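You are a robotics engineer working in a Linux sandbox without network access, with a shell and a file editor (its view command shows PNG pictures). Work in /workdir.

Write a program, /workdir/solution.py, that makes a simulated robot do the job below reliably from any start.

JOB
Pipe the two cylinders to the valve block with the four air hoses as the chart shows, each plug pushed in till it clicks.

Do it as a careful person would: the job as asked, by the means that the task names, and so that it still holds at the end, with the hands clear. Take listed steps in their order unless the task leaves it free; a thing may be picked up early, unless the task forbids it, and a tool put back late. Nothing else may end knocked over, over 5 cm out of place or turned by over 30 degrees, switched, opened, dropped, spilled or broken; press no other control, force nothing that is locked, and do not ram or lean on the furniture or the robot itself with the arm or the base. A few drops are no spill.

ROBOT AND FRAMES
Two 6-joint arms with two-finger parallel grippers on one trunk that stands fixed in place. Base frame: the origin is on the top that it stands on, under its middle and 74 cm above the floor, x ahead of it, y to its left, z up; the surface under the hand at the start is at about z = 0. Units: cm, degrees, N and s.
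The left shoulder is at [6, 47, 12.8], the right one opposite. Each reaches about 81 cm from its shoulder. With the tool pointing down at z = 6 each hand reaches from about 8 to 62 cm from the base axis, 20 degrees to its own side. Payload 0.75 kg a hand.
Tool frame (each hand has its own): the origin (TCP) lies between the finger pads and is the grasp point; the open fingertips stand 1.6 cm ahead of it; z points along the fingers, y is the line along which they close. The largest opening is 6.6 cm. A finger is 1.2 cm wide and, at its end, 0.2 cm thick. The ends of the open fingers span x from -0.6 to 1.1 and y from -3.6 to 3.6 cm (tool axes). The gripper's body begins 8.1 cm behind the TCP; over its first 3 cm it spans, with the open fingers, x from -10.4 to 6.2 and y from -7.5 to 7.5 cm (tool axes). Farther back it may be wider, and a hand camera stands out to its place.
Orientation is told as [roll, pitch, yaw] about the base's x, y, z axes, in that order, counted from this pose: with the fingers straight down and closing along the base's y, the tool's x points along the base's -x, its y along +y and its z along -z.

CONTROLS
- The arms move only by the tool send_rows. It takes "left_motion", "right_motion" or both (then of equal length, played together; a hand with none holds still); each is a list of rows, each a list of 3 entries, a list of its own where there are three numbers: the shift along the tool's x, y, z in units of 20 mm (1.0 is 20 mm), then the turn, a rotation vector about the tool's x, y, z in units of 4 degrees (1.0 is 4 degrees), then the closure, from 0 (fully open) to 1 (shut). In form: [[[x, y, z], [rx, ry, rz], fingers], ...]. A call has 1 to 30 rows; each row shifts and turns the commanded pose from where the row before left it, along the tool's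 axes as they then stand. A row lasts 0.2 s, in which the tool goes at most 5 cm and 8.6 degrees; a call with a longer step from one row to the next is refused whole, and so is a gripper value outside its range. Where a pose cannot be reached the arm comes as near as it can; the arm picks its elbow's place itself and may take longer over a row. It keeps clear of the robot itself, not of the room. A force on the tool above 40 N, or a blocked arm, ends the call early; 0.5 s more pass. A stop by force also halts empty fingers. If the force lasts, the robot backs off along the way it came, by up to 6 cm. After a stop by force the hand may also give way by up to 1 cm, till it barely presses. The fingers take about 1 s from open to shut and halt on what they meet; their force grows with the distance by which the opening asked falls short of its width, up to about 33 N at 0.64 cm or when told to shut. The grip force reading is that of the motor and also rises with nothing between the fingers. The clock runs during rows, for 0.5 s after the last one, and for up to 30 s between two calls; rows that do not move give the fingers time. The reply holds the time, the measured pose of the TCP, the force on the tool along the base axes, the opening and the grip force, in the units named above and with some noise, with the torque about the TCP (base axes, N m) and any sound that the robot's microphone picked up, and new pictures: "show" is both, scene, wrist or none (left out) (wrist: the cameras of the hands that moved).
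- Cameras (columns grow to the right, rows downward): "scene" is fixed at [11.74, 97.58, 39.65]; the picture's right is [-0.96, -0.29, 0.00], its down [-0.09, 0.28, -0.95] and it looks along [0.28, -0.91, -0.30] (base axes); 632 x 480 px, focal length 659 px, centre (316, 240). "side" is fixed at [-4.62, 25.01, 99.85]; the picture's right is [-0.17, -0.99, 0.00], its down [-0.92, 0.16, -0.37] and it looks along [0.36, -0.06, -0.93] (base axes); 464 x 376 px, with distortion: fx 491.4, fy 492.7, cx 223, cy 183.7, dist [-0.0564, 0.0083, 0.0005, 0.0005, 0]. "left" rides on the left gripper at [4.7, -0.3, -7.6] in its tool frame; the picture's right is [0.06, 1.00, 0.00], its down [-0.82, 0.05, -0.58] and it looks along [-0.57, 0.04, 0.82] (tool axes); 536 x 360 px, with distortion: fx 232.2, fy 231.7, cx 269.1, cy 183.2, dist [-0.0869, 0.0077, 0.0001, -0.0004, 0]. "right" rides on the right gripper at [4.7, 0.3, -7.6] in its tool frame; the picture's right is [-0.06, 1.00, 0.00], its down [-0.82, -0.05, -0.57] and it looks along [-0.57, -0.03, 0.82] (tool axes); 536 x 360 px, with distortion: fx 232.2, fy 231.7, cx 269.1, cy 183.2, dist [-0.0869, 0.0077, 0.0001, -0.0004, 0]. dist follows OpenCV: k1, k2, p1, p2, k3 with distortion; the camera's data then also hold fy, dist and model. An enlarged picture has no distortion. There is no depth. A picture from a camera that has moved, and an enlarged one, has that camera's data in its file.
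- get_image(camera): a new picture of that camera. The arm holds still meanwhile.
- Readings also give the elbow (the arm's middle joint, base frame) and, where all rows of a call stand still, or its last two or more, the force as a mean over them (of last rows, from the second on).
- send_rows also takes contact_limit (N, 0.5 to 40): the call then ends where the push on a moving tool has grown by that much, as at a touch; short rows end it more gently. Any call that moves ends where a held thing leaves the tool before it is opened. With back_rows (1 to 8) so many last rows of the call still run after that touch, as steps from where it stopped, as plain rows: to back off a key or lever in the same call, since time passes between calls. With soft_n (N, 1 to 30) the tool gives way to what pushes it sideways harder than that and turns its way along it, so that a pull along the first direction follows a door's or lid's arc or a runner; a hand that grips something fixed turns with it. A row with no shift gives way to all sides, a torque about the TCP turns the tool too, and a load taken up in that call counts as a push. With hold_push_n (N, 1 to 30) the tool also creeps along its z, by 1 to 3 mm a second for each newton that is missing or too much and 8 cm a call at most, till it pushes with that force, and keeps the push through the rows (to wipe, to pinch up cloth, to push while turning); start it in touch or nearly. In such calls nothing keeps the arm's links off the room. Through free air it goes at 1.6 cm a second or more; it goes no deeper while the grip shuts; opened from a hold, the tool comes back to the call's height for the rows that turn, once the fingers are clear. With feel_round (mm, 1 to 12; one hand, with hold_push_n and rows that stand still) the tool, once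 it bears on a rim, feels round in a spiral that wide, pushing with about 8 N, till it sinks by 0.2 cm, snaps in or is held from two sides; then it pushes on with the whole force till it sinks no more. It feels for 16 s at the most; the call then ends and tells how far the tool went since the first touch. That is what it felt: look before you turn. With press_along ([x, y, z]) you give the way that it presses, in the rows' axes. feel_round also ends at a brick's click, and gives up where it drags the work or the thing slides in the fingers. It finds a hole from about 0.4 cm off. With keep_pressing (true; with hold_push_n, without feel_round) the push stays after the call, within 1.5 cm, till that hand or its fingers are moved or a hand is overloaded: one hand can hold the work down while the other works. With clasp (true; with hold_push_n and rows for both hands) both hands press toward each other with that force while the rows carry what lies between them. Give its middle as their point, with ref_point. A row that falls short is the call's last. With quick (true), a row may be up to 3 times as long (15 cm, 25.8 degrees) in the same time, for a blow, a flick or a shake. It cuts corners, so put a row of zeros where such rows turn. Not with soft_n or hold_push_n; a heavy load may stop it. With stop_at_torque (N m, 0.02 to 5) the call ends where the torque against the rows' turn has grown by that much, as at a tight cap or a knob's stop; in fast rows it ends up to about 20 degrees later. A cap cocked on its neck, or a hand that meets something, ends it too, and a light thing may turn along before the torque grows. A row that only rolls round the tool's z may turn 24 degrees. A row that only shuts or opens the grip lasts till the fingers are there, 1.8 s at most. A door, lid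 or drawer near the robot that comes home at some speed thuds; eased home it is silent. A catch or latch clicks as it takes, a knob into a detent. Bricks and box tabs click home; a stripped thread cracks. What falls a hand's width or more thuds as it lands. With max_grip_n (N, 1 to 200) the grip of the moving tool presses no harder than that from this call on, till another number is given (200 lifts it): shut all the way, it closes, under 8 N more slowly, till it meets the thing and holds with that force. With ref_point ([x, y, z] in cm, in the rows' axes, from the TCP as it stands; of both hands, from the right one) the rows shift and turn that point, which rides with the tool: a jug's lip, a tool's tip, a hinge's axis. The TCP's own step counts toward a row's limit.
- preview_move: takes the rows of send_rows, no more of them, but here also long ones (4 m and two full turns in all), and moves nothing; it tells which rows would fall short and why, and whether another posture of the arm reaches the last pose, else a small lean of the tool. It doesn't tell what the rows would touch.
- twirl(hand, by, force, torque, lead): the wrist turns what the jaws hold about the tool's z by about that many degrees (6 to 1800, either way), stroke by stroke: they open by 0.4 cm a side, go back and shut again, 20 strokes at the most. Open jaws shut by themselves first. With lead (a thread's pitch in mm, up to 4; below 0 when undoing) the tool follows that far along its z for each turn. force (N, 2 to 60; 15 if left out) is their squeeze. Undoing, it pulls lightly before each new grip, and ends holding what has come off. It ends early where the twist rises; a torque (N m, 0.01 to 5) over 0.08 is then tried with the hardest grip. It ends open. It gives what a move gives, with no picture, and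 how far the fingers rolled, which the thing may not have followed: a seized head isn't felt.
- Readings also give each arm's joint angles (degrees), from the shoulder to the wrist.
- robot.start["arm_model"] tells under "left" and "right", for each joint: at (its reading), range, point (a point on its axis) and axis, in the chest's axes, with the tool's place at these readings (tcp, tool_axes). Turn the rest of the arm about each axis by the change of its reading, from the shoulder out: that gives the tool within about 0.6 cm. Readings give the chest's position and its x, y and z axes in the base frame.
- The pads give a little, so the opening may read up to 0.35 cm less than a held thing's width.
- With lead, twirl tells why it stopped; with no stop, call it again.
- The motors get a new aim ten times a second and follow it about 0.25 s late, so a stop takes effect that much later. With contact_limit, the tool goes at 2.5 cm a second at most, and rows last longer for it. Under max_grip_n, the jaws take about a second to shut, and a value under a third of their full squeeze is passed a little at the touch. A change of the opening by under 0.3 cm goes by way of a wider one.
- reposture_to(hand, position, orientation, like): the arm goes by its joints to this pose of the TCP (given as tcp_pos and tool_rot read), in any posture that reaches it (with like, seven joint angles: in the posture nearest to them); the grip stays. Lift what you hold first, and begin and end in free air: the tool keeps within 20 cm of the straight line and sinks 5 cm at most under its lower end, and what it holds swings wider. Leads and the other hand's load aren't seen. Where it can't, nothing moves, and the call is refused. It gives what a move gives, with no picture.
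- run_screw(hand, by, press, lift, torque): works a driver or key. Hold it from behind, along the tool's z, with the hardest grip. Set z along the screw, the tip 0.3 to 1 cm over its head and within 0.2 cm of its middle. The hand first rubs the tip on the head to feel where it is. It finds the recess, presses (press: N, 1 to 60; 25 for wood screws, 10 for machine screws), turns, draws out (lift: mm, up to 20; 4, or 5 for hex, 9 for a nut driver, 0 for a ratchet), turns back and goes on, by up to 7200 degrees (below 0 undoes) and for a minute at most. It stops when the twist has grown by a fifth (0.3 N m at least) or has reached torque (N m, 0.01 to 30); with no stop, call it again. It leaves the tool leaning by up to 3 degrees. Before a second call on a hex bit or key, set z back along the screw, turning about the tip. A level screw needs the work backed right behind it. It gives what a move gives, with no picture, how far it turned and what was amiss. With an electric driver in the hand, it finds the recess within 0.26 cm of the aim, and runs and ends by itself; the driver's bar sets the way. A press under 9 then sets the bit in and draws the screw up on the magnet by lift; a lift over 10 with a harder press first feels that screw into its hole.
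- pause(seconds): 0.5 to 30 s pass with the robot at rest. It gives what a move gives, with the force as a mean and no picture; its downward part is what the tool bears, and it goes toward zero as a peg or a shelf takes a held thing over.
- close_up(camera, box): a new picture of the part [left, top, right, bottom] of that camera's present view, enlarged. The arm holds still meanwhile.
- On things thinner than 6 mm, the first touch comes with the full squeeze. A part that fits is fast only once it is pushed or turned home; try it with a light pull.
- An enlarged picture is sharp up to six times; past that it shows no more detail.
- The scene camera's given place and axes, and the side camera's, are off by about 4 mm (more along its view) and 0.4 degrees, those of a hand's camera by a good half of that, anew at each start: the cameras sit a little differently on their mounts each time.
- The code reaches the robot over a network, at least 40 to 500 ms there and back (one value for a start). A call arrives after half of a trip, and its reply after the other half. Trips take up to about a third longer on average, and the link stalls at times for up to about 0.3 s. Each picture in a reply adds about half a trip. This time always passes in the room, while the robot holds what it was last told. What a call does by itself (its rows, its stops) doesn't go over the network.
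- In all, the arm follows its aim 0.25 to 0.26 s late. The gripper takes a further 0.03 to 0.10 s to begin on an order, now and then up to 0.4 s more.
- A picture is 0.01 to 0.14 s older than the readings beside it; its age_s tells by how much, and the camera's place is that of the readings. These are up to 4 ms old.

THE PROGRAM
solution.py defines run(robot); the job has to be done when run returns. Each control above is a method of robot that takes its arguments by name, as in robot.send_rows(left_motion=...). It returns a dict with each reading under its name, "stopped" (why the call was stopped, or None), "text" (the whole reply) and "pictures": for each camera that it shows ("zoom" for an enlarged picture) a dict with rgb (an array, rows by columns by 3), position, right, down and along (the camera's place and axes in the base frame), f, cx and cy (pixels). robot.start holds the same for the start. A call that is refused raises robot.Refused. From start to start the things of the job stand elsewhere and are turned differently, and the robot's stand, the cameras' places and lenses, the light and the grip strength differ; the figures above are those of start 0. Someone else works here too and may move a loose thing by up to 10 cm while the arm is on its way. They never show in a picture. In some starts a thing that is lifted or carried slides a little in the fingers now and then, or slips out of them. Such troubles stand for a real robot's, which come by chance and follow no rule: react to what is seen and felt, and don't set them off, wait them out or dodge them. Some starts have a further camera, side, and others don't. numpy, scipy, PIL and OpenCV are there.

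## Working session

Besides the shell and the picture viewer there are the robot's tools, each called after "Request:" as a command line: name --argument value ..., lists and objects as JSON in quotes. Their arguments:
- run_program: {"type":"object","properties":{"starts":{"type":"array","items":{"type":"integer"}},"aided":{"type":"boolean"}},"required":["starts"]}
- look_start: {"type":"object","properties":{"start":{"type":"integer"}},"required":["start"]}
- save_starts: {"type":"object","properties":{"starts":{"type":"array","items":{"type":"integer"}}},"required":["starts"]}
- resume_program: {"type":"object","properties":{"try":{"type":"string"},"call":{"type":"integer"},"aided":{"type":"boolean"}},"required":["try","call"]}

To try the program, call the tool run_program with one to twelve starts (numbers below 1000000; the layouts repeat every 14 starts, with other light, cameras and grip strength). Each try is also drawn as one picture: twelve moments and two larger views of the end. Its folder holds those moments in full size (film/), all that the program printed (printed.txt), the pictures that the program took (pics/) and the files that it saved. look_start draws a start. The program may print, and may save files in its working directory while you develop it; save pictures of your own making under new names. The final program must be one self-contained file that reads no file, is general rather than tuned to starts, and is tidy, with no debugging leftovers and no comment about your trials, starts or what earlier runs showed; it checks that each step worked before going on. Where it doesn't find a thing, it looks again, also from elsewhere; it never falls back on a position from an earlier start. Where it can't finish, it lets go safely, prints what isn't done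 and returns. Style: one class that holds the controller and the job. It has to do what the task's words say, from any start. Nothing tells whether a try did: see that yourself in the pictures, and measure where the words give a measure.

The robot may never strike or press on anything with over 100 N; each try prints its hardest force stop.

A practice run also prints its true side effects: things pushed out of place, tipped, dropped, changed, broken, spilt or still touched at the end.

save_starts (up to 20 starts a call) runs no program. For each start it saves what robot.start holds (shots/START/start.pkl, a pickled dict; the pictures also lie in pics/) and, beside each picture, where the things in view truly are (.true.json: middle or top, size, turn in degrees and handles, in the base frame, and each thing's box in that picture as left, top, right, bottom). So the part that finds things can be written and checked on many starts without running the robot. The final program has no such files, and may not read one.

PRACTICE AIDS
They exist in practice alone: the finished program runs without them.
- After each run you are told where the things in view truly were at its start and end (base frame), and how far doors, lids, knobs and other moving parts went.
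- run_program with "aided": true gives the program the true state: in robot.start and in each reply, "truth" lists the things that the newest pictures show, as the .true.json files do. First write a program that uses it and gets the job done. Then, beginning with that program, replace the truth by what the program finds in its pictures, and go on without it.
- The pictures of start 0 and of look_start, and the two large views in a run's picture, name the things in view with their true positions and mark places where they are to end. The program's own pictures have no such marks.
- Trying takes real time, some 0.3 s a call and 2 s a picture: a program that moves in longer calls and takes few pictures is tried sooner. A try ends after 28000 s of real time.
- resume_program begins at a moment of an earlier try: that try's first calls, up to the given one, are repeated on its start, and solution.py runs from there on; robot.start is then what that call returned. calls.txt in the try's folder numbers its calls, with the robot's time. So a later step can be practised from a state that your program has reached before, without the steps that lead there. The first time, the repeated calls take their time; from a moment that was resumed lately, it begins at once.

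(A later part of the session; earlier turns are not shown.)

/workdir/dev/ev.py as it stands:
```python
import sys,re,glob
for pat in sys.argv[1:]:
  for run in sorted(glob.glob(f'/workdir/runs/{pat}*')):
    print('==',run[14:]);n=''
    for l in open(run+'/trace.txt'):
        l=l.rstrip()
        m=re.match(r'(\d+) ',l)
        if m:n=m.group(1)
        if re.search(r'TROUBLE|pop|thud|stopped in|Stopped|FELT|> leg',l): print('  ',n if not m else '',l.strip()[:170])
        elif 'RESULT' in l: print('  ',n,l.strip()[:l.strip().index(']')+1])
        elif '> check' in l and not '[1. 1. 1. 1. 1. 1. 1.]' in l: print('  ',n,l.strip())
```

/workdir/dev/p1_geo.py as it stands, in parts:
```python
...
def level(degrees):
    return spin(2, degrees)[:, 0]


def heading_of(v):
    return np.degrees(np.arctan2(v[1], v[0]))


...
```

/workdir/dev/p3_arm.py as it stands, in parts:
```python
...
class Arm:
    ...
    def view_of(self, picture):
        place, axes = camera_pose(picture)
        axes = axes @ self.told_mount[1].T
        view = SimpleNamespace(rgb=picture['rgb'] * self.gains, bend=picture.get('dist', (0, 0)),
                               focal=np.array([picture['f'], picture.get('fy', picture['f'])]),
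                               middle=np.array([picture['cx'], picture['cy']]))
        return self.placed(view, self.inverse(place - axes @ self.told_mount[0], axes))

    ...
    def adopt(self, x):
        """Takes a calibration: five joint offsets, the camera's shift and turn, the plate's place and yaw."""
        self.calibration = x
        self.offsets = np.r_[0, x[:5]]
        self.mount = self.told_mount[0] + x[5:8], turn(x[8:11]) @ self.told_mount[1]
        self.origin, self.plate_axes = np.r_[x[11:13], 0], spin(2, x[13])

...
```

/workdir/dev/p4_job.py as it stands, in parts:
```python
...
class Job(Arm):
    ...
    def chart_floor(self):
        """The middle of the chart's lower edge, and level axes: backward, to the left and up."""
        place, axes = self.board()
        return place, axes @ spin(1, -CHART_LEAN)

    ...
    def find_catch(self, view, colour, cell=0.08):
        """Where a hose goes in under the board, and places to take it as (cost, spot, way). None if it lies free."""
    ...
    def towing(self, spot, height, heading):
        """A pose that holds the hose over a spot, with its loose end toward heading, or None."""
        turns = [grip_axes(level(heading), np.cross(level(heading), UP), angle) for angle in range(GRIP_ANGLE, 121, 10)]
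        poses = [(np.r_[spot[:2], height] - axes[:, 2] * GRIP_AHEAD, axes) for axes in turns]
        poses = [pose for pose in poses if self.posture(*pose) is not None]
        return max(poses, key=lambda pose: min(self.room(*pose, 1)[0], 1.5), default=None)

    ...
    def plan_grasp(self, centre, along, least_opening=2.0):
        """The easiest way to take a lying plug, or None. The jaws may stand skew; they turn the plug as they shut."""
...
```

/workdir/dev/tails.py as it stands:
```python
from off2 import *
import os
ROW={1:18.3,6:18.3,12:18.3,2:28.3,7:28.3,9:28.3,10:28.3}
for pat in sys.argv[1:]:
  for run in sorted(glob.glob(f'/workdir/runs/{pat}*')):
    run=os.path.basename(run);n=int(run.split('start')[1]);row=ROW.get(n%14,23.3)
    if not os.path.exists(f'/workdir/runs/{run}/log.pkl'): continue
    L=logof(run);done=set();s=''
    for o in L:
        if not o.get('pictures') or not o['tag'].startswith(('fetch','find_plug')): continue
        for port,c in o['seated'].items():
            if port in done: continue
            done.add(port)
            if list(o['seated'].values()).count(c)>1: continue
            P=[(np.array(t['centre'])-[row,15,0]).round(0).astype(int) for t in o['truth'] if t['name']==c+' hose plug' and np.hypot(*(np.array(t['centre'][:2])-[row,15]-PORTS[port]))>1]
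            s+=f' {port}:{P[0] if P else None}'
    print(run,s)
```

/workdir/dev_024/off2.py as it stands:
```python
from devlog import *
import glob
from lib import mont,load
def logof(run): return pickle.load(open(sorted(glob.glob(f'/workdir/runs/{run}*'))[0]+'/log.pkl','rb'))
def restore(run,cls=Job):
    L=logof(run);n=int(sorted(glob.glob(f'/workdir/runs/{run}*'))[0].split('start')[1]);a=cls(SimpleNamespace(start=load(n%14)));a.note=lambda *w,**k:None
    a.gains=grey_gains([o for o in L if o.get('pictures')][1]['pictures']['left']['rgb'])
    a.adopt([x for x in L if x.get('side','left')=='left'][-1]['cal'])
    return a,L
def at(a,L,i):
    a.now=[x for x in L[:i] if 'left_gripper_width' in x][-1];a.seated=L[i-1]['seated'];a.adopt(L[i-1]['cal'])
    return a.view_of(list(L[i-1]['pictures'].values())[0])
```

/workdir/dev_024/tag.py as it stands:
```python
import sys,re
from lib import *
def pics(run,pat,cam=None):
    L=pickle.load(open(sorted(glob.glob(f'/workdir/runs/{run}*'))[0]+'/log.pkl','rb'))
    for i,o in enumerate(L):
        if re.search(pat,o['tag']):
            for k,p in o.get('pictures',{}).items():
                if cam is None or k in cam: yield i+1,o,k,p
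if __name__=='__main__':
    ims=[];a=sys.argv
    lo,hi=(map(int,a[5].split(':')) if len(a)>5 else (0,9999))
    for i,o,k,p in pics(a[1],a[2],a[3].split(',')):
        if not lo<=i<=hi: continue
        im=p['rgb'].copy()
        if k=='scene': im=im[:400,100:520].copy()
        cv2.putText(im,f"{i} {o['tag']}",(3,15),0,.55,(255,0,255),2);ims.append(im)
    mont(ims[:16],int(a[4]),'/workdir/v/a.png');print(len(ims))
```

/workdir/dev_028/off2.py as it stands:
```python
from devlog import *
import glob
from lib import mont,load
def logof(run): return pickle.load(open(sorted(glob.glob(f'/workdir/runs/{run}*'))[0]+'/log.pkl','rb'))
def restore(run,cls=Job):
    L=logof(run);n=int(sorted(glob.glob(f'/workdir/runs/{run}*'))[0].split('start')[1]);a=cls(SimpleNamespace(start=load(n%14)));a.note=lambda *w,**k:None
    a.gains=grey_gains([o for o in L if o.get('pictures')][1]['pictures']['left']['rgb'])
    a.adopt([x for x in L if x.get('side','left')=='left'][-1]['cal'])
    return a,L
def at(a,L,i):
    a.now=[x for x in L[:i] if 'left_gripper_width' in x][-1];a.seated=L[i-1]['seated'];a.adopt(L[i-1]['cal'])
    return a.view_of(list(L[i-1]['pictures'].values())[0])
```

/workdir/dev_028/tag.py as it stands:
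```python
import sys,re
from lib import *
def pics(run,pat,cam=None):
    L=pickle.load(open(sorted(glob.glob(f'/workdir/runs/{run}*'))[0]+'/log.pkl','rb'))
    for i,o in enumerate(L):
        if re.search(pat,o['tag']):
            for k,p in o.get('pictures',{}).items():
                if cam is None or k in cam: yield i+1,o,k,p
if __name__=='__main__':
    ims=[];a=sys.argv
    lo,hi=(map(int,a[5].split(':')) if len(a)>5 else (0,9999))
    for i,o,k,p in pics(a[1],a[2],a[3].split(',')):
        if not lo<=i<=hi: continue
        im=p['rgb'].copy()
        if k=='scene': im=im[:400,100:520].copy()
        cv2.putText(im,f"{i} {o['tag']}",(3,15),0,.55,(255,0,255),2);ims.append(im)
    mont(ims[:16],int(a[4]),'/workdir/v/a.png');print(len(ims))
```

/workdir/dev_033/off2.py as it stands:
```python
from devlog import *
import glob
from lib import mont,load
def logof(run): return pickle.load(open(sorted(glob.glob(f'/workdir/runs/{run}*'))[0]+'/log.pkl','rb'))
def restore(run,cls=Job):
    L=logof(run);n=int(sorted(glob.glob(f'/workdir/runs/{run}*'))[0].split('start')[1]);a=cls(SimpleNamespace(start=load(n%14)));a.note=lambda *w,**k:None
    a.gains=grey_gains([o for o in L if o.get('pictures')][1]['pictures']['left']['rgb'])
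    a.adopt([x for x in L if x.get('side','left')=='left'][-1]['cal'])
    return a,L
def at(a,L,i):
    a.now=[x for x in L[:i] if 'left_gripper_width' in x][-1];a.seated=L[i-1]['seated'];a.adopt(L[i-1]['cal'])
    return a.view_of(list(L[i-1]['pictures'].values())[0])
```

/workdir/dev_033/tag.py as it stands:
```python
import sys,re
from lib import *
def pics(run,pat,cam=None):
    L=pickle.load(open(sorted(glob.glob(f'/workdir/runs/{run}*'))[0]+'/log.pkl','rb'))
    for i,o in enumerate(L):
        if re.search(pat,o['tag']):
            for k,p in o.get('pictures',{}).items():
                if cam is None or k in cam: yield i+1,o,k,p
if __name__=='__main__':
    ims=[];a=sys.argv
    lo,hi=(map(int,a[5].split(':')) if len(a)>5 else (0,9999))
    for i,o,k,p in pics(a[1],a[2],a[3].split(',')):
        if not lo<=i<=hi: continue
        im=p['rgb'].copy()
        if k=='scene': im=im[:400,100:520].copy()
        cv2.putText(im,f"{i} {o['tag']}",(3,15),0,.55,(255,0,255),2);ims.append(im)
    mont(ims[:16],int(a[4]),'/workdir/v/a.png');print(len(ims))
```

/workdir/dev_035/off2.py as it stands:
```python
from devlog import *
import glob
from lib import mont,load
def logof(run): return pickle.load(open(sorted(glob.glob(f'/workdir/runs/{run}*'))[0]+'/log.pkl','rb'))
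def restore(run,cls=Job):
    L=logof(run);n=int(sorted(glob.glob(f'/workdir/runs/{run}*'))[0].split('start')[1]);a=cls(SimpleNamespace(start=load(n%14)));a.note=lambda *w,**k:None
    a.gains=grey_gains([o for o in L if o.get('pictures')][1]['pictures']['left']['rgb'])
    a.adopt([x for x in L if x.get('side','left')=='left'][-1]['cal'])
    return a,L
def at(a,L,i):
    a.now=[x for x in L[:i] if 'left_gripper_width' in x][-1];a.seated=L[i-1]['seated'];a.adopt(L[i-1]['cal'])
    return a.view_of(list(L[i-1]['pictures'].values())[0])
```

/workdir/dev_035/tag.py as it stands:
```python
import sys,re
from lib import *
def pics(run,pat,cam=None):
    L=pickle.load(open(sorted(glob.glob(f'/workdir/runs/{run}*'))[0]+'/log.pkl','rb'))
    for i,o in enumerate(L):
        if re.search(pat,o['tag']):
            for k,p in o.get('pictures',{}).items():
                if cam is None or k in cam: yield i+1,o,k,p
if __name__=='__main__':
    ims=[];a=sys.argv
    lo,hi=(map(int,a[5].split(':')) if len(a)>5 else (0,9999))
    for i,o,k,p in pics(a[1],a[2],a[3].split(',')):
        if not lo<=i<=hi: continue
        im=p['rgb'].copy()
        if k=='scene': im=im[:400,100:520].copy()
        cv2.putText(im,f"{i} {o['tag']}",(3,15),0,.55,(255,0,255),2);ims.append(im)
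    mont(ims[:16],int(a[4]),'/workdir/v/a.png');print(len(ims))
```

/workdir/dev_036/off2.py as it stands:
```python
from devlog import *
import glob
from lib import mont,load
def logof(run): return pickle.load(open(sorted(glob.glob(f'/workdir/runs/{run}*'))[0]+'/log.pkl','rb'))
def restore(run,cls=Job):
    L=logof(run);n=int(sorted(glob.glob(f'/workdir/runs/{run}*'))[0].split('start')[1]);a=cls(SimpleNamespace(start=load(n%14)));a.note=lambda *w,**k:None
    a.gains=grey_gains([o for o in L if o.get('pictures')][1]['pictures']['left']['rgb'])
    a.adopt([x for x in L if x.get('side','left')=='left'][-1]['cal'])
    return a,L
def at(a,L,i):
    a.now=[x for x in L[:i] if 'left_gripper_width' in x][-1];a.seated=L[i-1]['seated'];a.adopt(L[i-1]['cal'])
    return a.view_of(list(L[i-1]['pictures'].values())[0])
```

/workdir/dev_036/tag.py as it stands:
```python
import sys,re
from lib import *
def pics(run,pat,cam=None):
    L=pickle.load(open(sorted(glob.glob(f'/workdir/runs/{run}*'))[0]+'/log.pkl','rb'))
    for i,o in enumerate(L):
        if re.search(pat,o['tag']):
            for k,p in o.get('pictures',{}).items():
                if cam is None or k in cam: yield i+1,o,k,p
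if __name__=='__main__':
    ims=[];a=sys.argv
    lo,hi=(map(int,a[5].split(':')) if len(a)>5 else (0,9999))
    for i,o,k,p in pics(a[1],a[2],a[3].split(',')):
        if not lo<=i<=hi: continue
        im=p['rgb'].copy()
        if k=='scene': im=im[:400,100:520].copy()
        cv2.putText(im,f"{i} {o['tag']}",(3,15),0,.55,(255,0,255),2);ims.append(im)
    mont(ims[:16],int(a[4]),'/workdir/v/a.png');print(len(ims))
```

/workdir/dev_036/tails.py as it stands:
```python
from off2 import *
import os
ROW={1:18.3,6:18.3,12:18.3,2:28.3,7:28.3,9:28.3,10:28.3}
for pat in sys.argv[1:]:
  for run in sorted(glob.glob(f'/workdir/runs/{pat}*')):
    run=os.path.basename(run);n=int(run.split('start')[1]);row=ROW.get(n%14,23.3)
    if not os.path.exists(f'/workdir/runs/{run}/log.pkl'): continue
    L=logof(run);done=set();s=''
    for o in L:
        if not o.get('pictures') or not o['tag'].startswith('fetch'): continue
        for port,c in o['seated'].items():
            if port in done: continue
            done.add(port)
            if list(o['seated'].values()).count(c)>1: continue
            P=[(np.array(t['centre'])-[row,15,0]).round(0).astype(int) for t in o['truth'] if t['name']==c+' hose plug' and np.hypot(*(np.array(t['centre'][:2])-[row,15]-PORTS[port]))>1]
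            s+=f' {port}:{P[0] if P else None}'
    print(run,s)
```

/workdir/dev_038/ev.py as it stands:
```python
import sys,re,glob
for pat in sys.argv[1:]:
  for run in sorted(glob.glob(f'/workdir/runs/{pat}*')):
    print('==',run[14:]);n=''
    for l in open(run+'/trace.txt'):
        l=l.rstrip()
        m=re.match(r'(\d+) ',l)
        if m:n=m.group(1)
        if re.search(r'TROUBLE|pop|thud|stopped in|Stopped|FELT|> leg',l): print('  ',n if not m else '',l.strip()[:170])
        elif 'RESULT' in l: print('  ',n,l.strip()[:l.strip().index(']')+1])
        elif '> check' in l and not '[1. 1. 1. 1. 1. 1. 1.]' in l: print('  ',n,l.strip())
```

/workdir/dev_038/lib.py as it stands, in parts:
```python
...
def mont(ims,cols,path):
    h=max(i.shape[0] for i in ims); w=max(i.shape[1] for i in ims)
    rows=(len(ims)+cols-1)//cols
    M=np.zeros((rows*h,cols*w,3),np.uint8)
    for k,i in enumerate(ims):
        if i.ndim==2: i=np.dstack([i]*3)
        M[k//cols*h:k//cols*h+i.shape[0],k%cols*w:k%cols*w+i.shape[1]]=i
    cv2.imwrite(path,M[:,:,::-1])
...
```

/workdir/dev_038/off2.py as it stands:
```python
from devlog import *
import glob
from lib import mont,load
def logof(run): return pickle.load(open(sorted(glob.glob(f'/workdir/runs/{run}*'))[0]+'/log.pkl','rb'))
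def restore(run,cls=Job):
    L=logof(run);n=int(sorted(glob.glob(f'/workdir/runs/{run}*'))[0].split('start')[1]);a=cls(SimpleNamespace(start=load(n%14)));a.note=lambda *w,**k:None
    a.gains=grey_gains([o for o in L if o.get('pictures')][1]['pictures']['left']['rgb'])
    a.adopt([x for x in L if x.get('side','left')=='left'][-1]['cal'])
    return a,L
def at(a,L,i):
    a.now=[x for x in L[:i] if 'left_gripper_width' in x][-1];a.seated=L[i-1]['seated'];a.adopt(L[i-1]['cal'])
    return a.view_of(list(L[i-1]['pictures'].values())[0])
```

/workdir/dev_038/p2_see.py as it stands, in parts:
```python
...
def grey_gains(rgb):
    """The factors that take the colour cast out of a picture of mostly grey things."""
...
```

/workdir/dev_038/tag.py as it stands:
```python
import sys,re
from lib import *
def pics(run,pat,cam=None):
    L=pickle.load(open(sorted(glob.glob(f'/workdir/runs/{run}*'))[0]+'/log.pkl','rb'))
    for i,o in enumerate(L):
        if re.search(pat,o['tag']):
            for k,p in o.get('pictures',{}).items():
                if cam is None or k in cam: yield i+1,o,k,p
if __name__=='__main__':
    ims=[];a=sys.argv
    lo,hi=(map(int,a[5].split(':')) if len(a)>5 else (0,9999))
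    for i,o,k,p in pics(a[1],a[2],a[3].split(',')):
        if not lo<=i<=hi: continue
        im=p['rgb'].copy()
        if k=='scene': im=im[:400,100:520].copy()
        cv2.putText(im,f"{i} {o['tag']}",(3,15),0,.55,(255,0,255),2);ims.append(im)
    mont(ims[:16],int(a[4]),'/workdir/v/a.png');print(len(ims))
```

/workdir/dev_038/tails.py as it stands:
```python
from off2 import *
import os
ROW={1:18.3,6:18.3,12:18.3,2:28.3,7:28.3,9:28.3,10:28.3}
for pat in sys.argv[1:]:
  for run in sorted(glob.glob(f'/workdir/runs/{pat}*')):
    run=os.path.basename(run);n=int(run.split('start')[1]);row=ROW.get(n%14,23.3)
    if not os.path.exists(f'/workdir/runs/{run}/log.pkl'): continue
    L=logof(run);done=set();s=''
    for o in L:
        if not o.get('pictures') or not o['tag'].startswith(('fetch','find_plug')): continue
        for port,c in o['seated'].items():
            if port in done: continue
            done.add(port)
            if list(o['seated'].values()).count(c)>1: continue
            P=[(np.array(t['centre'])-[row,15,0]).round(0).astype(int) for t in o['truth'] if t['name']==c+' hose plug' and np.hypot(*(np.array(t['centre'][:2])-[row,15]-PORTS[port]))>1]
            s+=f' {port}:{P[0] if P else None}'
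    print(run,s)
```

```bash
cd /workdir/dev; python ev.py 039_start21 039_start24 039_start25 039_start27 039_start33 | grep -v "RESULT.*True" | cut -c1-170; python ev.py 039_start28 | head -40;  python tails.py 039
```

```text
== 039_start21
    99 enter<insert 143.5 [-0.95 -5.17  6.79] F [-0.3, 0.8, 2.1] w 1.2  stopped in row 5 (left hand): it sank and bears again, or is held from two sides; the comm ['the l
   99 > FELT [ 0.04 -0.01 -0.76]
   157 > check LIFT UP [0. 0. 0. 0. 0. 0. 0.] 44
   159 > check LIFT UP [0.   0.   0.   0.   1.   0.53 0.98] 44
   161 > check LIFT UP [0. 0. 0. 0. 0. 0. 0.] 44
   163 > check LIFT UP [0. 0. 0. 0. 0. 0. 0.] 44
    173 pull_up<replug 246.5 [-1.02  2.32  7.53] F [-0.7, -3.0, -4.9] w 1.17   ['heard: pop']
   214 > leg 2.0 [ 86.  15. 103. -72.  53. 103.]
    225 enter<insert 324.2 [ -1.95 -16.12   6.84] F [-1.1, 0.8, 0.7] w 1.15  stopped in row 5 (left hand): it sank and bears again, or is held from two sides; the comm ['
   225 > FELT [-0.25  0.13 -0.79]
   232 > leg 1.6 [ 88.  11.  99. -67.  59.  94.]
    365 enter<insert 525.4 [-1.   -1.89  6.65] F [-0.3, -0.6, 0.8] w 1.16  stopped in row 5 (left hand): it sank and bears again, or is held from two sides; the comm ['th
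   365 > FELT [ 0.03  0.06 -0.74]
   384 > leg 0.9 [  7. -42. 129.   3.  90. -37.]
   386 > leg 1.8 [-11. -34. 124.   5.  90. -91.]
== 039_start24
   32 > leg 1.8 [ 27.  41.  65.   7. 103.  13.]
   32 > leg 1.9 [ 26.  40.  71. -23.  88. -47.]
    193 enter<insert 277.0 [-0.9   2.12  6.65] F [0.0, -1.6, 1.4] w 1.16  stopped in row 5 (left hand): it sank and bears again, or is held from two sides; the comm ['the
   193 > FELT [ 0.01  0.02 -0.89]
    375 enter<insert 515.9 [-0.22 17.61  6.46] F [0.1, 0.8, -1.7] w 1.17  stopped in row 5 (left hand): it sank and bears again, or is held from two sides; the comm ['the
   375 > FELT [-0.09  0.07 -0.9 ]
   403 > TROUBLE the plug has slipped in the fingers
== 039_start25
   32 > leg 1.9 [30. 29. 88. 29. 76. 62.]
   32 > leg 1.7 [28. 27. 91.  7. 92. 12.]
   32 > leg 1.9 [ 28.  27.  96. -23.  79. -42.]
    171 swing_tail<connect 279.0 [14.83 40.59  4.2 ] F [-3.1, -0.3, -0.3] w 1.14   ['heard: pop, pop']
   191 > RESULT 2 False [-0.02  0.08 -1.23]
   209 > RESULT 2 False [-0.01  0.08 -0.85]
   231 > RESULT 2 False [ 0.07  0.08 -0.88]
   236 > TROUBLE the plug did not click into 2
   310 > TROUBLE the plug has slipped in the fingers
   328 > leg 1.5 [ 89.   6. 113. -75.  42. 101.]
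   345 > leg 0.6 [ 90.   1. 110. -65.  47.  87.]
    436 enter<insert 681.7 [ 0.02 17.52  6.81] F [1.4, 1.0, 0.0] w 1.21  stopped in row 5 (left hand): it sank and bears again, or is held from two sides; the comm ['the 
   436 > FELT [-0.07 -0.15 -0.53]
   478 > check LIFT DOWN [0.25 0.88 0.84 0.84 0.55 0.33 0.  ] 44
   480 > check LIFT DOWN [0. 0. 0. 0. 0. 0. 0.] 44
   482 > check LIFT DOWN [0.05 0.25 0.2  0.21 0.   0.   0.  ] 44
   484 > check LIFT DOWN [0. 0. 0. 0. 0. 0. 0.] 44
   488 > check 4 [0.15 0.79 0.73 0.73 0.   0.   0.  ] 44
   490 > check 4 [0. 0. 0. 0. 0. 0. 0.] 44
   492 > check 4 [0.25 0.97 1.   1.   0.   0.   0.  ] 44
   494 > check 4 [0. 0. 0. 0. 0. 0. 0.] 44
   496 > check 4 [0.   0.01 0.   0.   0.   0.   0.  ] 43
   500 > check 2 [0.74 0.75 0.75 0.75 0.79 0.85 0.93] 44
   500 > leg 1.7 [ 29. -40. 128.   4.  89. -50.]
   502 > leg 1.1 [-12. -32. 123.   5.  89. -91.]
   540 > FELT [ 0.22 -0.1  -0.48]
   583 > check LIFT DOWN [0.98 0.97 0.97 0.96 0.98 0.97 0.98] 44
   591 > check 2 [0.09 0.08 0.08 0.08 0.2  0.28 0.38] 44
   595 > leg 0.9 [-12. -32. 123.   5.  89. -91.]
== 039_start27
   167 > leg 0.9 [ 90.   7. 112. -75.  43. 100.]
   183 > FELT [-0.15  0.09 -0.69]
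   188 > leg 0.2 [ 91.   1. 110. -64.  48.  87.]
   317 > check 3 [0. 0. 0. 0. 0. 0. 0.] 44
   319 > check 3 [0. 0. 0. 0. 0. 0. 0.] 44
   321 > check 3 [0. 0. 0. 0. 0. 0. 0.] 44
   323 > check 3 [0. 0. 0. 0. 0. 0. 0.] 45
   325 > check 3 [0. 0. 0. 0. 0. 0. 0.] 44
    335 pull_up<replug 438.5 [-0.53 17.33  7.98] F [2.9, -0.4, -2.5] w 1.19   ['heard: pop']
   376 > check 3 [0. 0. 0. 0. 0. 0. 0.] 44
   378 > check 3 [0. 0. 0. 0. 0. 0. 0.] 44
   380 > check 3 [0. 0. 0. 0. 0. 0. 0.] 44
   382 > check 3 [0. 0. 0. 0. 0. 0. 0.] 44
   384 > check 3 [0. 0. 0. 0. 0. 0. 0.] 44
    396 pull_up<replug 523.6 [-0.53 17.43  8.07] F [2.9, 1.2, -2.7] w 1.18   ['heard: pop']
    455 enter<insert 611.0 [-1.13 -1.83  6.74] F [0.0, 1.1, 0.2] w 1.17  stopped in row 5 (left hand): it sank and bears again, or is held from two sides; the comm ['the 
   455 > FELT [ 0.03  0.06 -0.87]
   472 > leg 1.6 [-10. -31. 123.   5.  89. -90.]
== 039_start33
   36 > TROUBLE the hose could not be taken
   41 > TROUBLE the hose could not be taken
   46 > TROUBLE the hose could not be taken
   51 > TROUBLE the hose could not be taken
    84 enter<insert 152.8 [  4.81 -16.38   6.89] F [-1.1, 2.5, 2.0] w 1.15  stopped in row 5 (left hand): it sank and bears again, or is held from two sides; the comm ['t
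   84 > FELT [ 0.1  -0.02 -0.81]
   123 > check 4 [0.2  0.88 0.9  0.9  0.   0.   0.  ] 45
   125 > check 4 [0. 0. 0. 0. 0. 0. 0.] 45
   127 > check 4 [0.06 0.64 0.79 0.77 0.   0.   0.  ] 45
   129 > check 4 [0.05 0.17 0.15 0.18 0.   0.   0.  ] 45
   131 > check 4 [0. 0. 0. 0. 0. 0. 0.] 44
   133 > check LIFT DOWN [1.   1.   1.   0.99 1.   1.   1.  ] 45
    142 pull_up<replug 246.2 [  4.53 -15.92   9.96] F [0.9, -5.7, -3.0] w 1.18   ['heard: pop']
    157 enter<insert 283.4 [  4.63 -16.19   6.77] F [0.6, -0.8, 1.1] w 1.18  stopped in row 5 (left hand): it sank and bears again, or is held from two sides; the comm ['
   157 > FELT [ 0.09 -0.05 -0.96]
   194 > TROUBLE the plug is not between the fingers
   210 > TROUBLE the fingers are blocked on their way down
   229 > check 4 [0.22 0.94 0.99 0.99 0.   0.   0.  ] 44
   231 > check 4 [0. 0. 0. 0. 0. 0. 0.] 45
   233 > check 4 [0.12 0.9  1.   0.99 0.   0.   0.  ] 44
   235 > check 4 [0.   0.01 0.   0.01 0.   0.   0.  ] 45
   237 > check 4 [0. 0. 0. 0. 0. 0. 0.] 45
    250 pull_up<replug 425.1 [  4.26 -15.69   7.1 ] F [0.3, -0.6, -0.4] w 1.19  stopped in row 1 (left hand): the force on the tool passed its limit at 40 N (the readings
   254 > TROUBLE stopped in row 1 (left hand): the force on the tool passed its limit at 40 N (the readings are from after the stop); the commanded pose is now the measur
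   270 > TROUBLE the fingers are blocked on their way down
   283 > TROUBLE the fingers are blocked on their way down
   302 > check 4 [0.16 0.94 1.   0.99 0.   0.   0.  ] 45
   304 > check 4 [0. 0. 0. 0. 0. 0. 0.] 45
   306 > check 4 [0.18 0.92 1.   1.   0.   0.   0.  ] 45
   308 > check 4 [0.02 0.11 0.1  0.13 0.   0.   0.  ] 45
   310 > check 4 [0. 0. 0. 0. 0. 0. 0.] 45
   312 > check LIFT DOWN [0.9 1.  1.  1.  1.  1.  1. ] 45
    321 pull_up<replug 542.0 [  4.8  -16.15   8.88] F [0.6, -5.2, -2.7] w 1.15   ['heard: pop']
    433 swing_tail<connect 706.6 [21.75 26.93 37.1 ] F [-5.8, 0.6, -7.3] w 1.17   ['heard: thud, thud']
    458 close_in<find_plug 744.8 [16.95  5.91  9.46] F [-3.6, 2.5, 0.6] w 6.62  stopped in row 23 (left hand): the arm was blocked (hand on something outside); the comman
   458 > TROUBLE stopped in row 23 (left hand): the arm was blocked (hand on something outside); the commanded pose is now the measured one
   480 > TROUBLE the plug is not between the fingers
   498 > TROUBLE the plug is not between the fingers
== 039_start28
   33 > leg 1.1 [33. 34. 78. 30. 77. 69.]
   33 > leg 1.7 [32. 32. 82.  9. 95. 17.]
   33 > leg 1.9 [ 32.  32.  87. -22.  83. -40.]
   122 > RESULT LIFT DOWN True [ 0.09 -0.05 -0.94]
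   172 > RESULT 4 True [-0.02  0.02 -0.94]
   205 > RESULT 2 True [-0.01  0.06 -1.22]
   237 > RESULT LIFT UP True [ 0.03  0.   -0.95]
   241 > leg 0.4 [ 92.   4. 110. -76.  52.  99.]
   276 > RESULT 1 True [-0.15  0.19 -1.11]
   310 > RESULT LID DOWN True [-0.14  0.02 -0.95]
    329 take<connect 462.8 [16.28 -2.01  1.61] F [-6.5, 5.3, 2.1] w 1.18   ['heard: pop']
   331 > TROUBLE the plug is not held well
   366 > RESULT LID UP True [-0.18 -0.1  -1.02]
   403 > RESULT 3 True [ 0.08  0.06 -1.02]
   413 > check 4 [0. 0. 0. 0. 1. 1. 1.] 44
   415 > check 4 [0.97 0.03 0.   0.   1.   1.   1.  ] 45
   417 > check 4 [0.01 0.19 0.39 0.6  1.   1.   1.  ] 44
   419 > check 4 [0.1  0.07 0.05 0.03 1.   1.   1.  ] 45
   427 > check 1 [0. 0. 0. 0. 0. 0. 0.] 45
   429 > check 1 [0. 0. 0. 0. 0. 0. 0.] 44
   431 > check 1 [0. 0. 0. 0. 0. 0. 0.] 44
   433 > check 1 [0. 0. 0. 0. 0. 0. 0.] 45
   435 > check 1 [0. 0. 0. 0. 0. 0. 0.] 44
   459 > check 1 [0. 0. 0. 0. 0. 0. 0.] 44
   461 > check 1 [0. 0. 0. 0. 0. 0. 0.] 45
   463 > check 1 [0. 0. 0. 0. 0. 0. 0.] 44
   465 > check 1 [0. 0. 0. 0. 0. 0. 0.] 44
   467 > check 1 [0. 0. 0. 0. 0. 0. 0.] 45
    476 pull_up<replug 698.5 [ 5.69 17.37  7.93] F [3.7, 1.0, -2.4] w 1.16   ['heard: pop']
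   501 > RESULT LID DOWN False [-0.23 -0.02 -1.31]
   503 > TROUBLE the plug has slipped in the fingers
   536 > RESULT 1 True [-0.27  0.2  -1.1 ]
   556 > check LID DOWN [0. 0. 0. 0. 0. 0. 0.] 45
   558 > check LID DOWN [0. 0. 0. 0. 0. 0. 0.] 45
   560 > check LID DOWN [0. 0. 0. 0. 0. 0. 0.] 45
   562 > check LID DOWN [0. 0. 0. 0. 0. 0. 0.] 45
    574 pull_up<replug 846.2 [-0.9   5.98  7.94] F [-0.7, -3.5, -1.8] w 1.15   ['heard: pop']
    591 enter<insert 878.2 [-0.79  5.61  7.02] F [0.0, -1.0, 0.1] w 1.15  stopped in row 5 (left hand): it sank and bears again, or is held from two sides; the comm ['the lef
   591 > FELT [-0.06  0.08 -0.91]
039_start21  LIFT DOWN:[22 10  1] 2:[29 22  1] 1:[29 24  1] LID UP:[26 28  1]
039_start23  LIFT DOWN:[22  8  1] 2:[19 24  1] 1:[23 20  1] LID UP:[25 27  1]
039_start24  LIFT DOWN:[21  6  1] 2:[21 24  1] 1:[21 26  1] LID UP:[16 22  1]
039_start25  LIFT DOWN:[21  8  1] 2:[16 29  1] 1:[23 24  1] LID UP:[13 15  1]
039_start26  LIFT DOWN:[21  9  1] 2:[23 26  1] 1:[21 23  1] LID UP:[29 32  1]
039_start27  LIFT DOWN:[22  9  1] 2:[20 25  1] 1:[23 30  1] LID UP:[30 23  1]
039_start28  LIFT DOWN:[20  8  1] 2:[18 28  1] 1:[20 27  1] LID UP:[26 22  1]
039_start32  LIFT DOWN:[21  6  1] 2:[19 25  1] 1:[21 24  1] LID UP:[17 20  1]
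039_start33  LIFT DOWN:[22 10  1] 2:[17 27  1] 1:[14 10  1]Exception ignored on flushing sys.stdout:
BrokenPipeError: [Errno 32] Broken pipe
```

View /workdir/runs/039_start33/film.png

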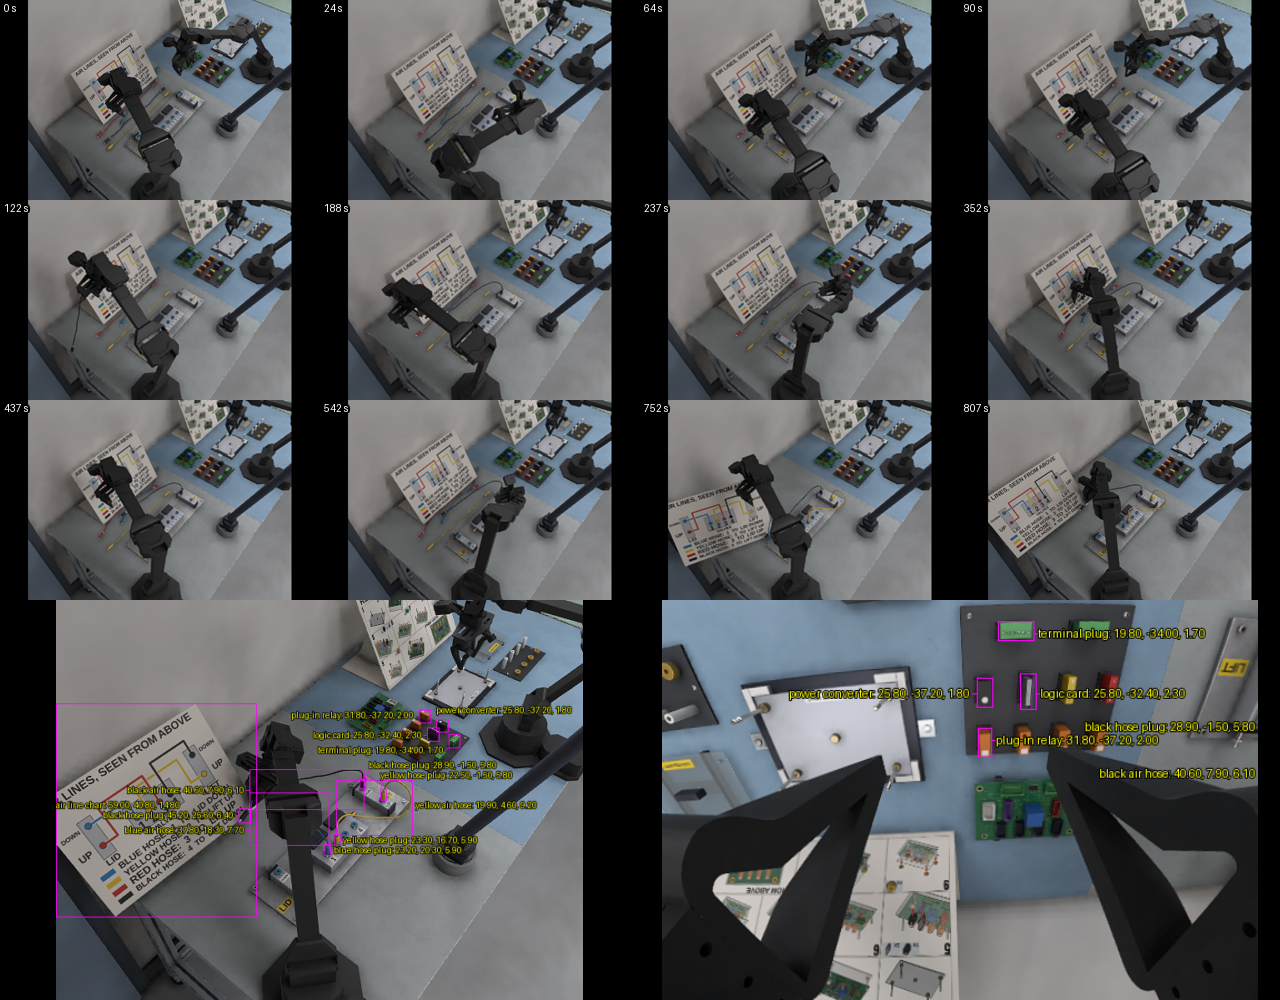

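```bash
cd /workdir/dev; sed -n 28,75p ../runs/039_start33/trace.txt | cut -c1-150; echo; awk '/^10[0-9] /,/^123 /' ../runs/039_start33/trace.txt | grep -v "^[0-9]* [a-z]" | cut -c1-150 | head -60
```

```text
19 PIC caught_hoses<free_hoses ('yellow', array([ 13.2, -14. ,   0.6]), 90)  
20 caught_hoses<free_hoses 34.7 [14.84 23.94 26.7 ] F [0.8, -0.6, -2.7] w 6.62   
21 PIC caught_hoses<free_hoses ('black', array([17.3, 26.4,  0.7]), 90)  
    > traced [25.    0.05  0.  ] 34.7
    > edge blue 0.84 3.959444614936761 -26.360570792947666
22 rest<free_hose 40.8 [ 1.63 25.84 25.06] F [2.3, -1.5, 2.3] w 6.62   
23 find_plate<free_hose 44.6 [ -0.08 -13.25  26.19] F [-2.0, -7.4, -2.9] w 6.6 R  
24 PIC find_plate<free_hose ('yellow', array([ 13.2, -14. ,   0.6]), 90)  
    > ports 8 0.22 [-0.02 -0.03  1.42 -1.45  0.4   0.   -0.    0.   -0.   -0.01 -0.   24.73 15.17 -2.63]
25 find_plate<free_hose 46.7 [  1.15 -14.84  26.98] F [-2.1, -4.4, -4.2] w 6.6 R  
26 PIC find_plate<free_hose ('yellow', array([ 13.2, -14. ,   0.6]), 90)  
    > ports 8 0.22 [-0.21  0.11  0.6  -1.32  2.16  0.23 -0.21 -0.07  0.08  0.14  0.01 23.6  14.92 -0.7 ]
27 find_plate<free_hose 49.6 [  9.08 -16.01  26.6 ] F [5.3, 5.3, 2.6] w 6.6 R  
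28 PIC find_plate<free_hose ('yellow', array([ 13.2, -14. ,   0.6]), 90)  
    > ports 8 0.23 [-0.17  0.5   1.01 -1.88  1.94  0.13 -0.23 -0.33  0.16  0.14  0.01 24.09 14.89 -1.01]
29 find_plate<free_hose 52.0 [  0.68 -11.85  25.13] F [3.7, 6.8, 1.3] w 6.6 R  
30 PIC find_plate<free_hose ('yellow', array([ 13.2, -14. ,   0.6]), 90)  
    > ports 8 0.25 [-0.44  0.64  1.27 -1.75  2.63  0.18 -0.23 -0.19  0.02  0.3   0.01 23.99 14.77 -0.32]
31 find_plate<free_hose 54.2 [  3.46 -11.18  21.19] F [-4.3, -4.7, -1.7] w 6.6 R  
32 PIC find_plate<free_hose ('yellow', array([ 13.2, -14. ,   0.6]), 90)  
    > ports 8 0.27 [-0.4   0.57  1.31 -1.64  2.71  0.23 -0.16 -0.21 -0.01  0.25  0.01 23.96 14.79 -0.25]
33 find_plate<free_hose 57.2 [  1.79 -13.86  25.13] F [-3.9, -7.3, -4.1] w 6.6 R  
34 PIC find_plate<free_hose ('yellow', array([ 13.2, -14. ,   0.6]), 90)  
    > ports 8 0.25 [-0.5   0.75  1.29 -1.71  2.68  0.09 -0.14 -0.18 -0.06  0.34  0.   24.02 14.82 -0.26]
    > calibrated 6 0.29 [-0.59  0.83  1.3  -1.75  2.78  0.11 -0.22 -0.13 -0.14  0.33  0.04 24.02 14.79 -0.23]
35 look_for_catch<free_hose 60.5 [ 12.7  -12.89  21.11] F [0.0, -1.7, 0.3] w 6.6 R  
36 PIC look_for_catch<free_hose ('yellow', array([ 13.2, -14. ,   0.6]), 90)  
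    > traced [25.2 -0.1  0.7] 17.0
    > traced [25.2  0.   0.2] 17.3
    > catch 1.15 [ -0.16 -18.96   0.3 ]
    > TROUBLE the hose could not be taken
37 lead<relax 64.3 [ 12.79 -12.88  20.96] F [-3.1, -5.1, -3.3] w 6.6 R  
38 free_hose<free_hoses 65.9 [ 12.8  -12.87  20.98] F [-2.0, -4.2, -1.7] w 1.98 R  
39 free_hose<free_hoses 67.2 [ 12.74 -12.91  28.83] F [-3.0, -6.5, -4.3] w 1.98 R  
40 look_for_catch<free_hose 69.3 [ 13.48 -12.93  20.33] F [5.7, 9.4, 3.2] w 6.62 R  
41 PIC look_for_catch<free_hose ('yellow', array([ 13.2, -14. ,   0.6]), 90)  
    > traced [25.25 -0.05  0.5 ] 16.6
    > traced [25.25 -0.05  0.5 ] 16.6
    > catch 1.16 [ -0.16 -19.2    0.3 ]
    > TROUBLE the hose could not be taken
42 lead<relax 73.2 [ 13.46 -12.93  20.41] F [2.7, 5.0, 0.8] w 6.62 R  
43 free_hose<free_hoses 74.8 [ 13.47 -12.94  20.44] F [0.2, 1.0, 0.7] w 1.94 R  
44 free_hose<free_hoses 76.2 [ 13.36 -13.14  28.94] F [-3.5, -5.7, -2.9] w 1.94 R  
45 look_for_catch<free_hose 77.7 [ 13.29 -12.9   20.53] F [5.5, 9.8, 2.1] w 6.56 R  
46 PIC look_for_catch<free_hose ('yellow', array([ 13.2, -14. ,   0.6]), 90)  
    > traced [25.25 -0.05  0.4 ] 16.5
    > traced [25.25 -0.05  0.4 ] 16.5
    > catch 1.15 [ -0.16 -19.12   0.3 ]

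    > down [ 0.06 -0.08 -0.12]
105 PIC close_in<find_plug ('black', array([21.6,  9.9,  0.7]), 88)  
    > near 0.92 [45.1  23.75  0.65] [0.03 1.   0.  ]
106 PIC measure_lying<close_in ('black', array([21.6,  9.9,  0.7]), 88)  
    > lying None
108 PIC find_plug<connect ('yellow', array([13.8, 28. ,  0.6]), 90)  
    > plug 0.77 [45.15 16.9 ] -104 0 False
    > plug 0.75 [21.35  9.82] 88 1 0.8
    > plug 0.61 [ 4.51 61.36] 48 0 False
    > plug 0.59 [45.21 20.59] 104 0 False
110 PIC close_in<find_plug ('black', array([21.6,  9.9,  0.7]), 88)  
    > near 0.9 [45.1  23.67  0.65] [0.03 1.   0.  ]
111 PIC measure_lying<close_in ('black', array([21.6,  9.9,  0.7]), 88)  
    > lying None
113 PIC find_plug<connect ('black', array([21.6,  9.9,  0.7]), 88)  
    > plug 0.82 [21.75 10.08] 72 2 False
    > plug 0.69 [  8.51 -25.03] -168 0 False
    > plug 0.6 [ 24.41 -15.61] -88 0 False
    > plug 0.59 [10.06 21.43] 88 0 False
115 PIC find_plug<connect ('blue', array([18.9, 14.1,  0.7]), 90)  
    > plug 0.73 [21.58  9.88] 80 2 False
    > plug 0.51 [-0.92  7.64] -168 0 False
117 PIC find_plug<connect ('black', array([  5.6, -16.6,   5.9]), 3)  
    > plug 0.72 [21.76  9.81] 64 2 False
    > plug 0.7 [  8.85 -36.81] -24 0 False
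    > plug 0.64 [ -4.47 -35.59] -176 0 False
    > plug 0.6 [  2.45 -37.  ] -160 0 False
119 PIC find_plug<connect ('red', array([23.3, 26.1,  0.7]), 90)  
    > plug 0.61 [35.09 41.46] -176 0 False
    > plug 0.5 [ 7.79 55.73] -144 0 False
121 PIC find_plug<connect ('black', array([  5.6, -16.6,   5.9]), 3)  
    > plug 0.87 [21.62 10.07] 88 2 False
    > plug 0.83 [-20.03  22.48] -56 0 False
    > plug 0.83 [-21.86  35.87] -168 0 False
    > plug 0.66 [-7.78 36.28] -48 0 False
123 PIC check_port<connect ('black', array([  5.6, -16.6,   5.9]), 3)  
```

```bash
cd /workdir/dev; python tag.py 039_start33 "look_for_catch|find_plug" left,right 3 30:125
```

```text
16
```

```bash
cd /workdir/dev; python - <<'EOF'
from off2 import *
L=logof('039_start33')
ims=[list(L[i-1]['pictures'].values())[0]['rgb'] for i in (36,103,105,106)]
for i in (36,103,105,106): print(L[i-1]['tag'])
mont(ims,2,'/workdir/v/a.png')
EOF
```

```text
Traceback (most recent call last):
  File "<stdin>", line 3, in <module>
IndexError: list index out of range
```

```bash
cd /workdir/dev; python - <<'EOF'
from off2 import *
L=logof('039_start33')
I=[i for i in (36,101,102,103,104,105,106) if L[i-1].get('pictures')]
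ims=[list(L[i-1]['pictures'].values())[0]['rgb'] for i in I]
for i in I: print(i,L[i-1]['tag'])
mont(ims,3,'/workdir/v/a.png')
EOF
awk '/^9[0-9] /,/^105 /' ../runs/039_start33/trace.txt | cut -c1-150 | head -40
```

```text
36 look_for_catch<free_hose
105 close_in<find_plug
106 measure_lying<close_in
90 release<insert 159.2 [  1.71 -14.99   8.48] F [1.4, -5.0, -2.3] w 2.39   
91 release<insert 160.8 [  1.74 -14.78  17.5 ] F [0.5, 0.0, -2.5] w 2.39   
92 find_plug<connect 165.3 [13.02 19.45 28.56] F [-4.1, 2.0, -3.1] w 6.6   
93 PIC find_plug<connect ('blue', array([19.2, 14. ,  0.7]), 90)  
    > plug 0.9 [21.94  9.82] 88 0 0.8
    > plug 0.58 [ 4.3  55.57] -72 0 False
    > plug 0.58 [ 24.42 -15.56] 88 0 False
    > plug 0.5 [ 7.82 16.46] -120 0 False
94 close_in<find_plug 170.2 [21.48  8.86  8.76] F [-4.1, 4.6, -0.1] w 6.6   
95 PIC close_in<find_plug ('black', array([22. ,  9.8,  0.7]), 87)  
    > near 0.89 [45.17 23.53  0.65] [-0.1   0.99  0.  ]
96 PIC measure_lying<close_in ('black', array([22. ,  9.8,  0.7]), 87)  
    > lying [45.27 23.33  0.99] [-0.04  1.   -0.  ] 0.36 clutter [0.26 0.22 0.35]
97 part_hoses<close_in 173.4 [22.49 12.09  4.37] F [0.5, 0.1, 2.8] w 0.71   
98 creep<set_down 174.4 [22.28 12.21  3.48] F [0.9, -1.1, 2.2] w 0.71   
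99 set_down<part_hoses 175.4 [22.03 12.26  2.4 ] F [-3.7, 3.3, 0.6] w 0.71   
100 set_down<part_hoses 176.3 [22.04 12.31  2.02] F [-3.6, 2.5, 1.2] w 0.71   
101 set_down<part_hoses 177.3 [22.32 12.15  1.89] F [-4.1, 1.8, 0.5] w 0.71   
    > down [ 0.06 -0.08 -0.12]
102 part_hoses<close_in 178.7 [22.42 12.07  1.88] F [-4.1, 3.1, 0.4] w 4.4   
103 part_hoses<close_in 179.9 [22.45 12.2   5.44] F [0.4, -0.4, -2.9] w 4.4   
104 close_in<find_plug 181.3 [21.99  9.17  8.61] F [0.7, 0.6, -2.1] w 6.58   
105 PIC close_in<find_plug ('black', array([21.6,  9.9,  0.7]), 88)  
```

```bash
cd /workdir/dev; python - <<'EOF'
from off2 import *
L=logof('039_start33')
I=[36,93,95,96,105,106]
ims=[list(L[i-1]['pictures'].values())[0]['rgb'] for i in I]
mont(ims,3,'/workdir/v/a.png')
EOF
```

```text
(no output)
```

View /workdir/v/a.png

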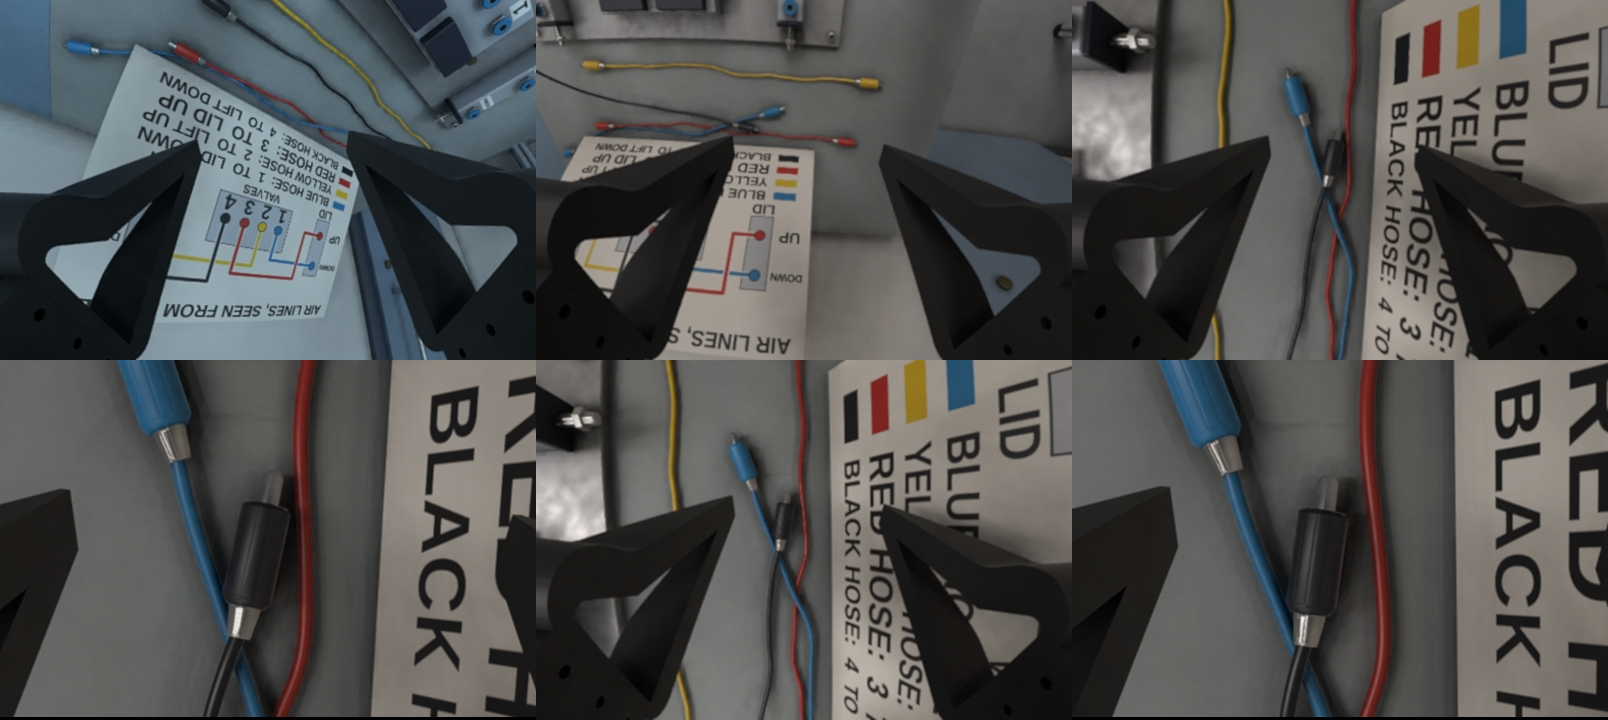

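```bash
cd /workdir/dev; python - <<'EOF'
from off2 import *
a,L=restore('039_start33');r=a.other
i=36;r.adopt(L[i-1]['cal']);r.now=L[34];r.chart=np.array([25.2,0,.2]);r.note=lambda *w,**k:print(w)
r.gains=grey_gains(L[23]['pictures']['right']['rgb'])
v=r.view_of(L[i-1]['pictures']['right'])
entry,holds=r.find_catch(v,'blue')
print(len(holds))
place,axes=r.chart_floor();ahead=heading_of(axes[:,0]);outward=ahead+r.sign*(90+PULL_ANGLE)
for c,spot,way in holds:
    g=r.plan_grasp(spot+UP*.3,way,1.0)
    reach = np.linalg.norm(spot - entry)
    swing = (heading_of(spot - entry) - outward + 180) % 360 - 180
    steps = [(entry + level(outward + swing * share) * reach * 0.8, reach * 0.3, outward + swing * share) for share in (0.75, 0.4) if abs(swing) > 50]
    steps.append((entry + r.chart_floor()[1] @ [-4.5, r.sign * reach * 0.75, 0], TOW_HEIGHT, outward))
    print(round(c,2),(spot-place)@axes,way,g and (round(g.cost,1),g.skew),[bool(r.towing(*s)) for s in steps])
im,mask,inks=r.dbg
im=np.clip(im,0,255).astype(np.uint8);m=im.copy();m[mask]=(0,255,0)
mont([np.ascontiguousarray(np.transpose(x,(1,0,2))) for x in (im,m)],1,'/workdir/v/a.png')
EOF
grep -h "> hold" ../runs/0[23]*_start{5,19}/trace.txt
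```

```text
    > hold [23.92 -3.69  0.3 ] [ 0.08  1.   -0.  ] 3.933264014206781Traceback (most recent call last):
  File "<stdin>", line 2, in <module>
  File "/workdir/dev/off2.py", line 6, in restore
    L=logof(run);n=int(sorted(glob.glob(f'/workdir/runs/{run}*'))[0].split('start')[1]);a=cls(SimpleNamespace(start=load(n%14)));a.note=lambda *w,**k:None
                                                                                          ~~~^^^^^^^^^^^^^^^^^^^^^^^^^^^^^^^^^^^
  File "/workdir/dev/p3_arm.py", line 10, in __init__
    self.other = other or type(self)(robot, 'right', self)
                          ~~~~~~~~~~^^^^^^^^^^^^^^^^^^^^^^
  File "/workdir/dev/p3_arm.py", line 11, in __init__
    self.troubles = RuntimeError, robot.Refused
                                  ^^^^^^^^^^^^^
AttributeError: 'types.SimpleNamespace' object has no attribute 'Refused'
```

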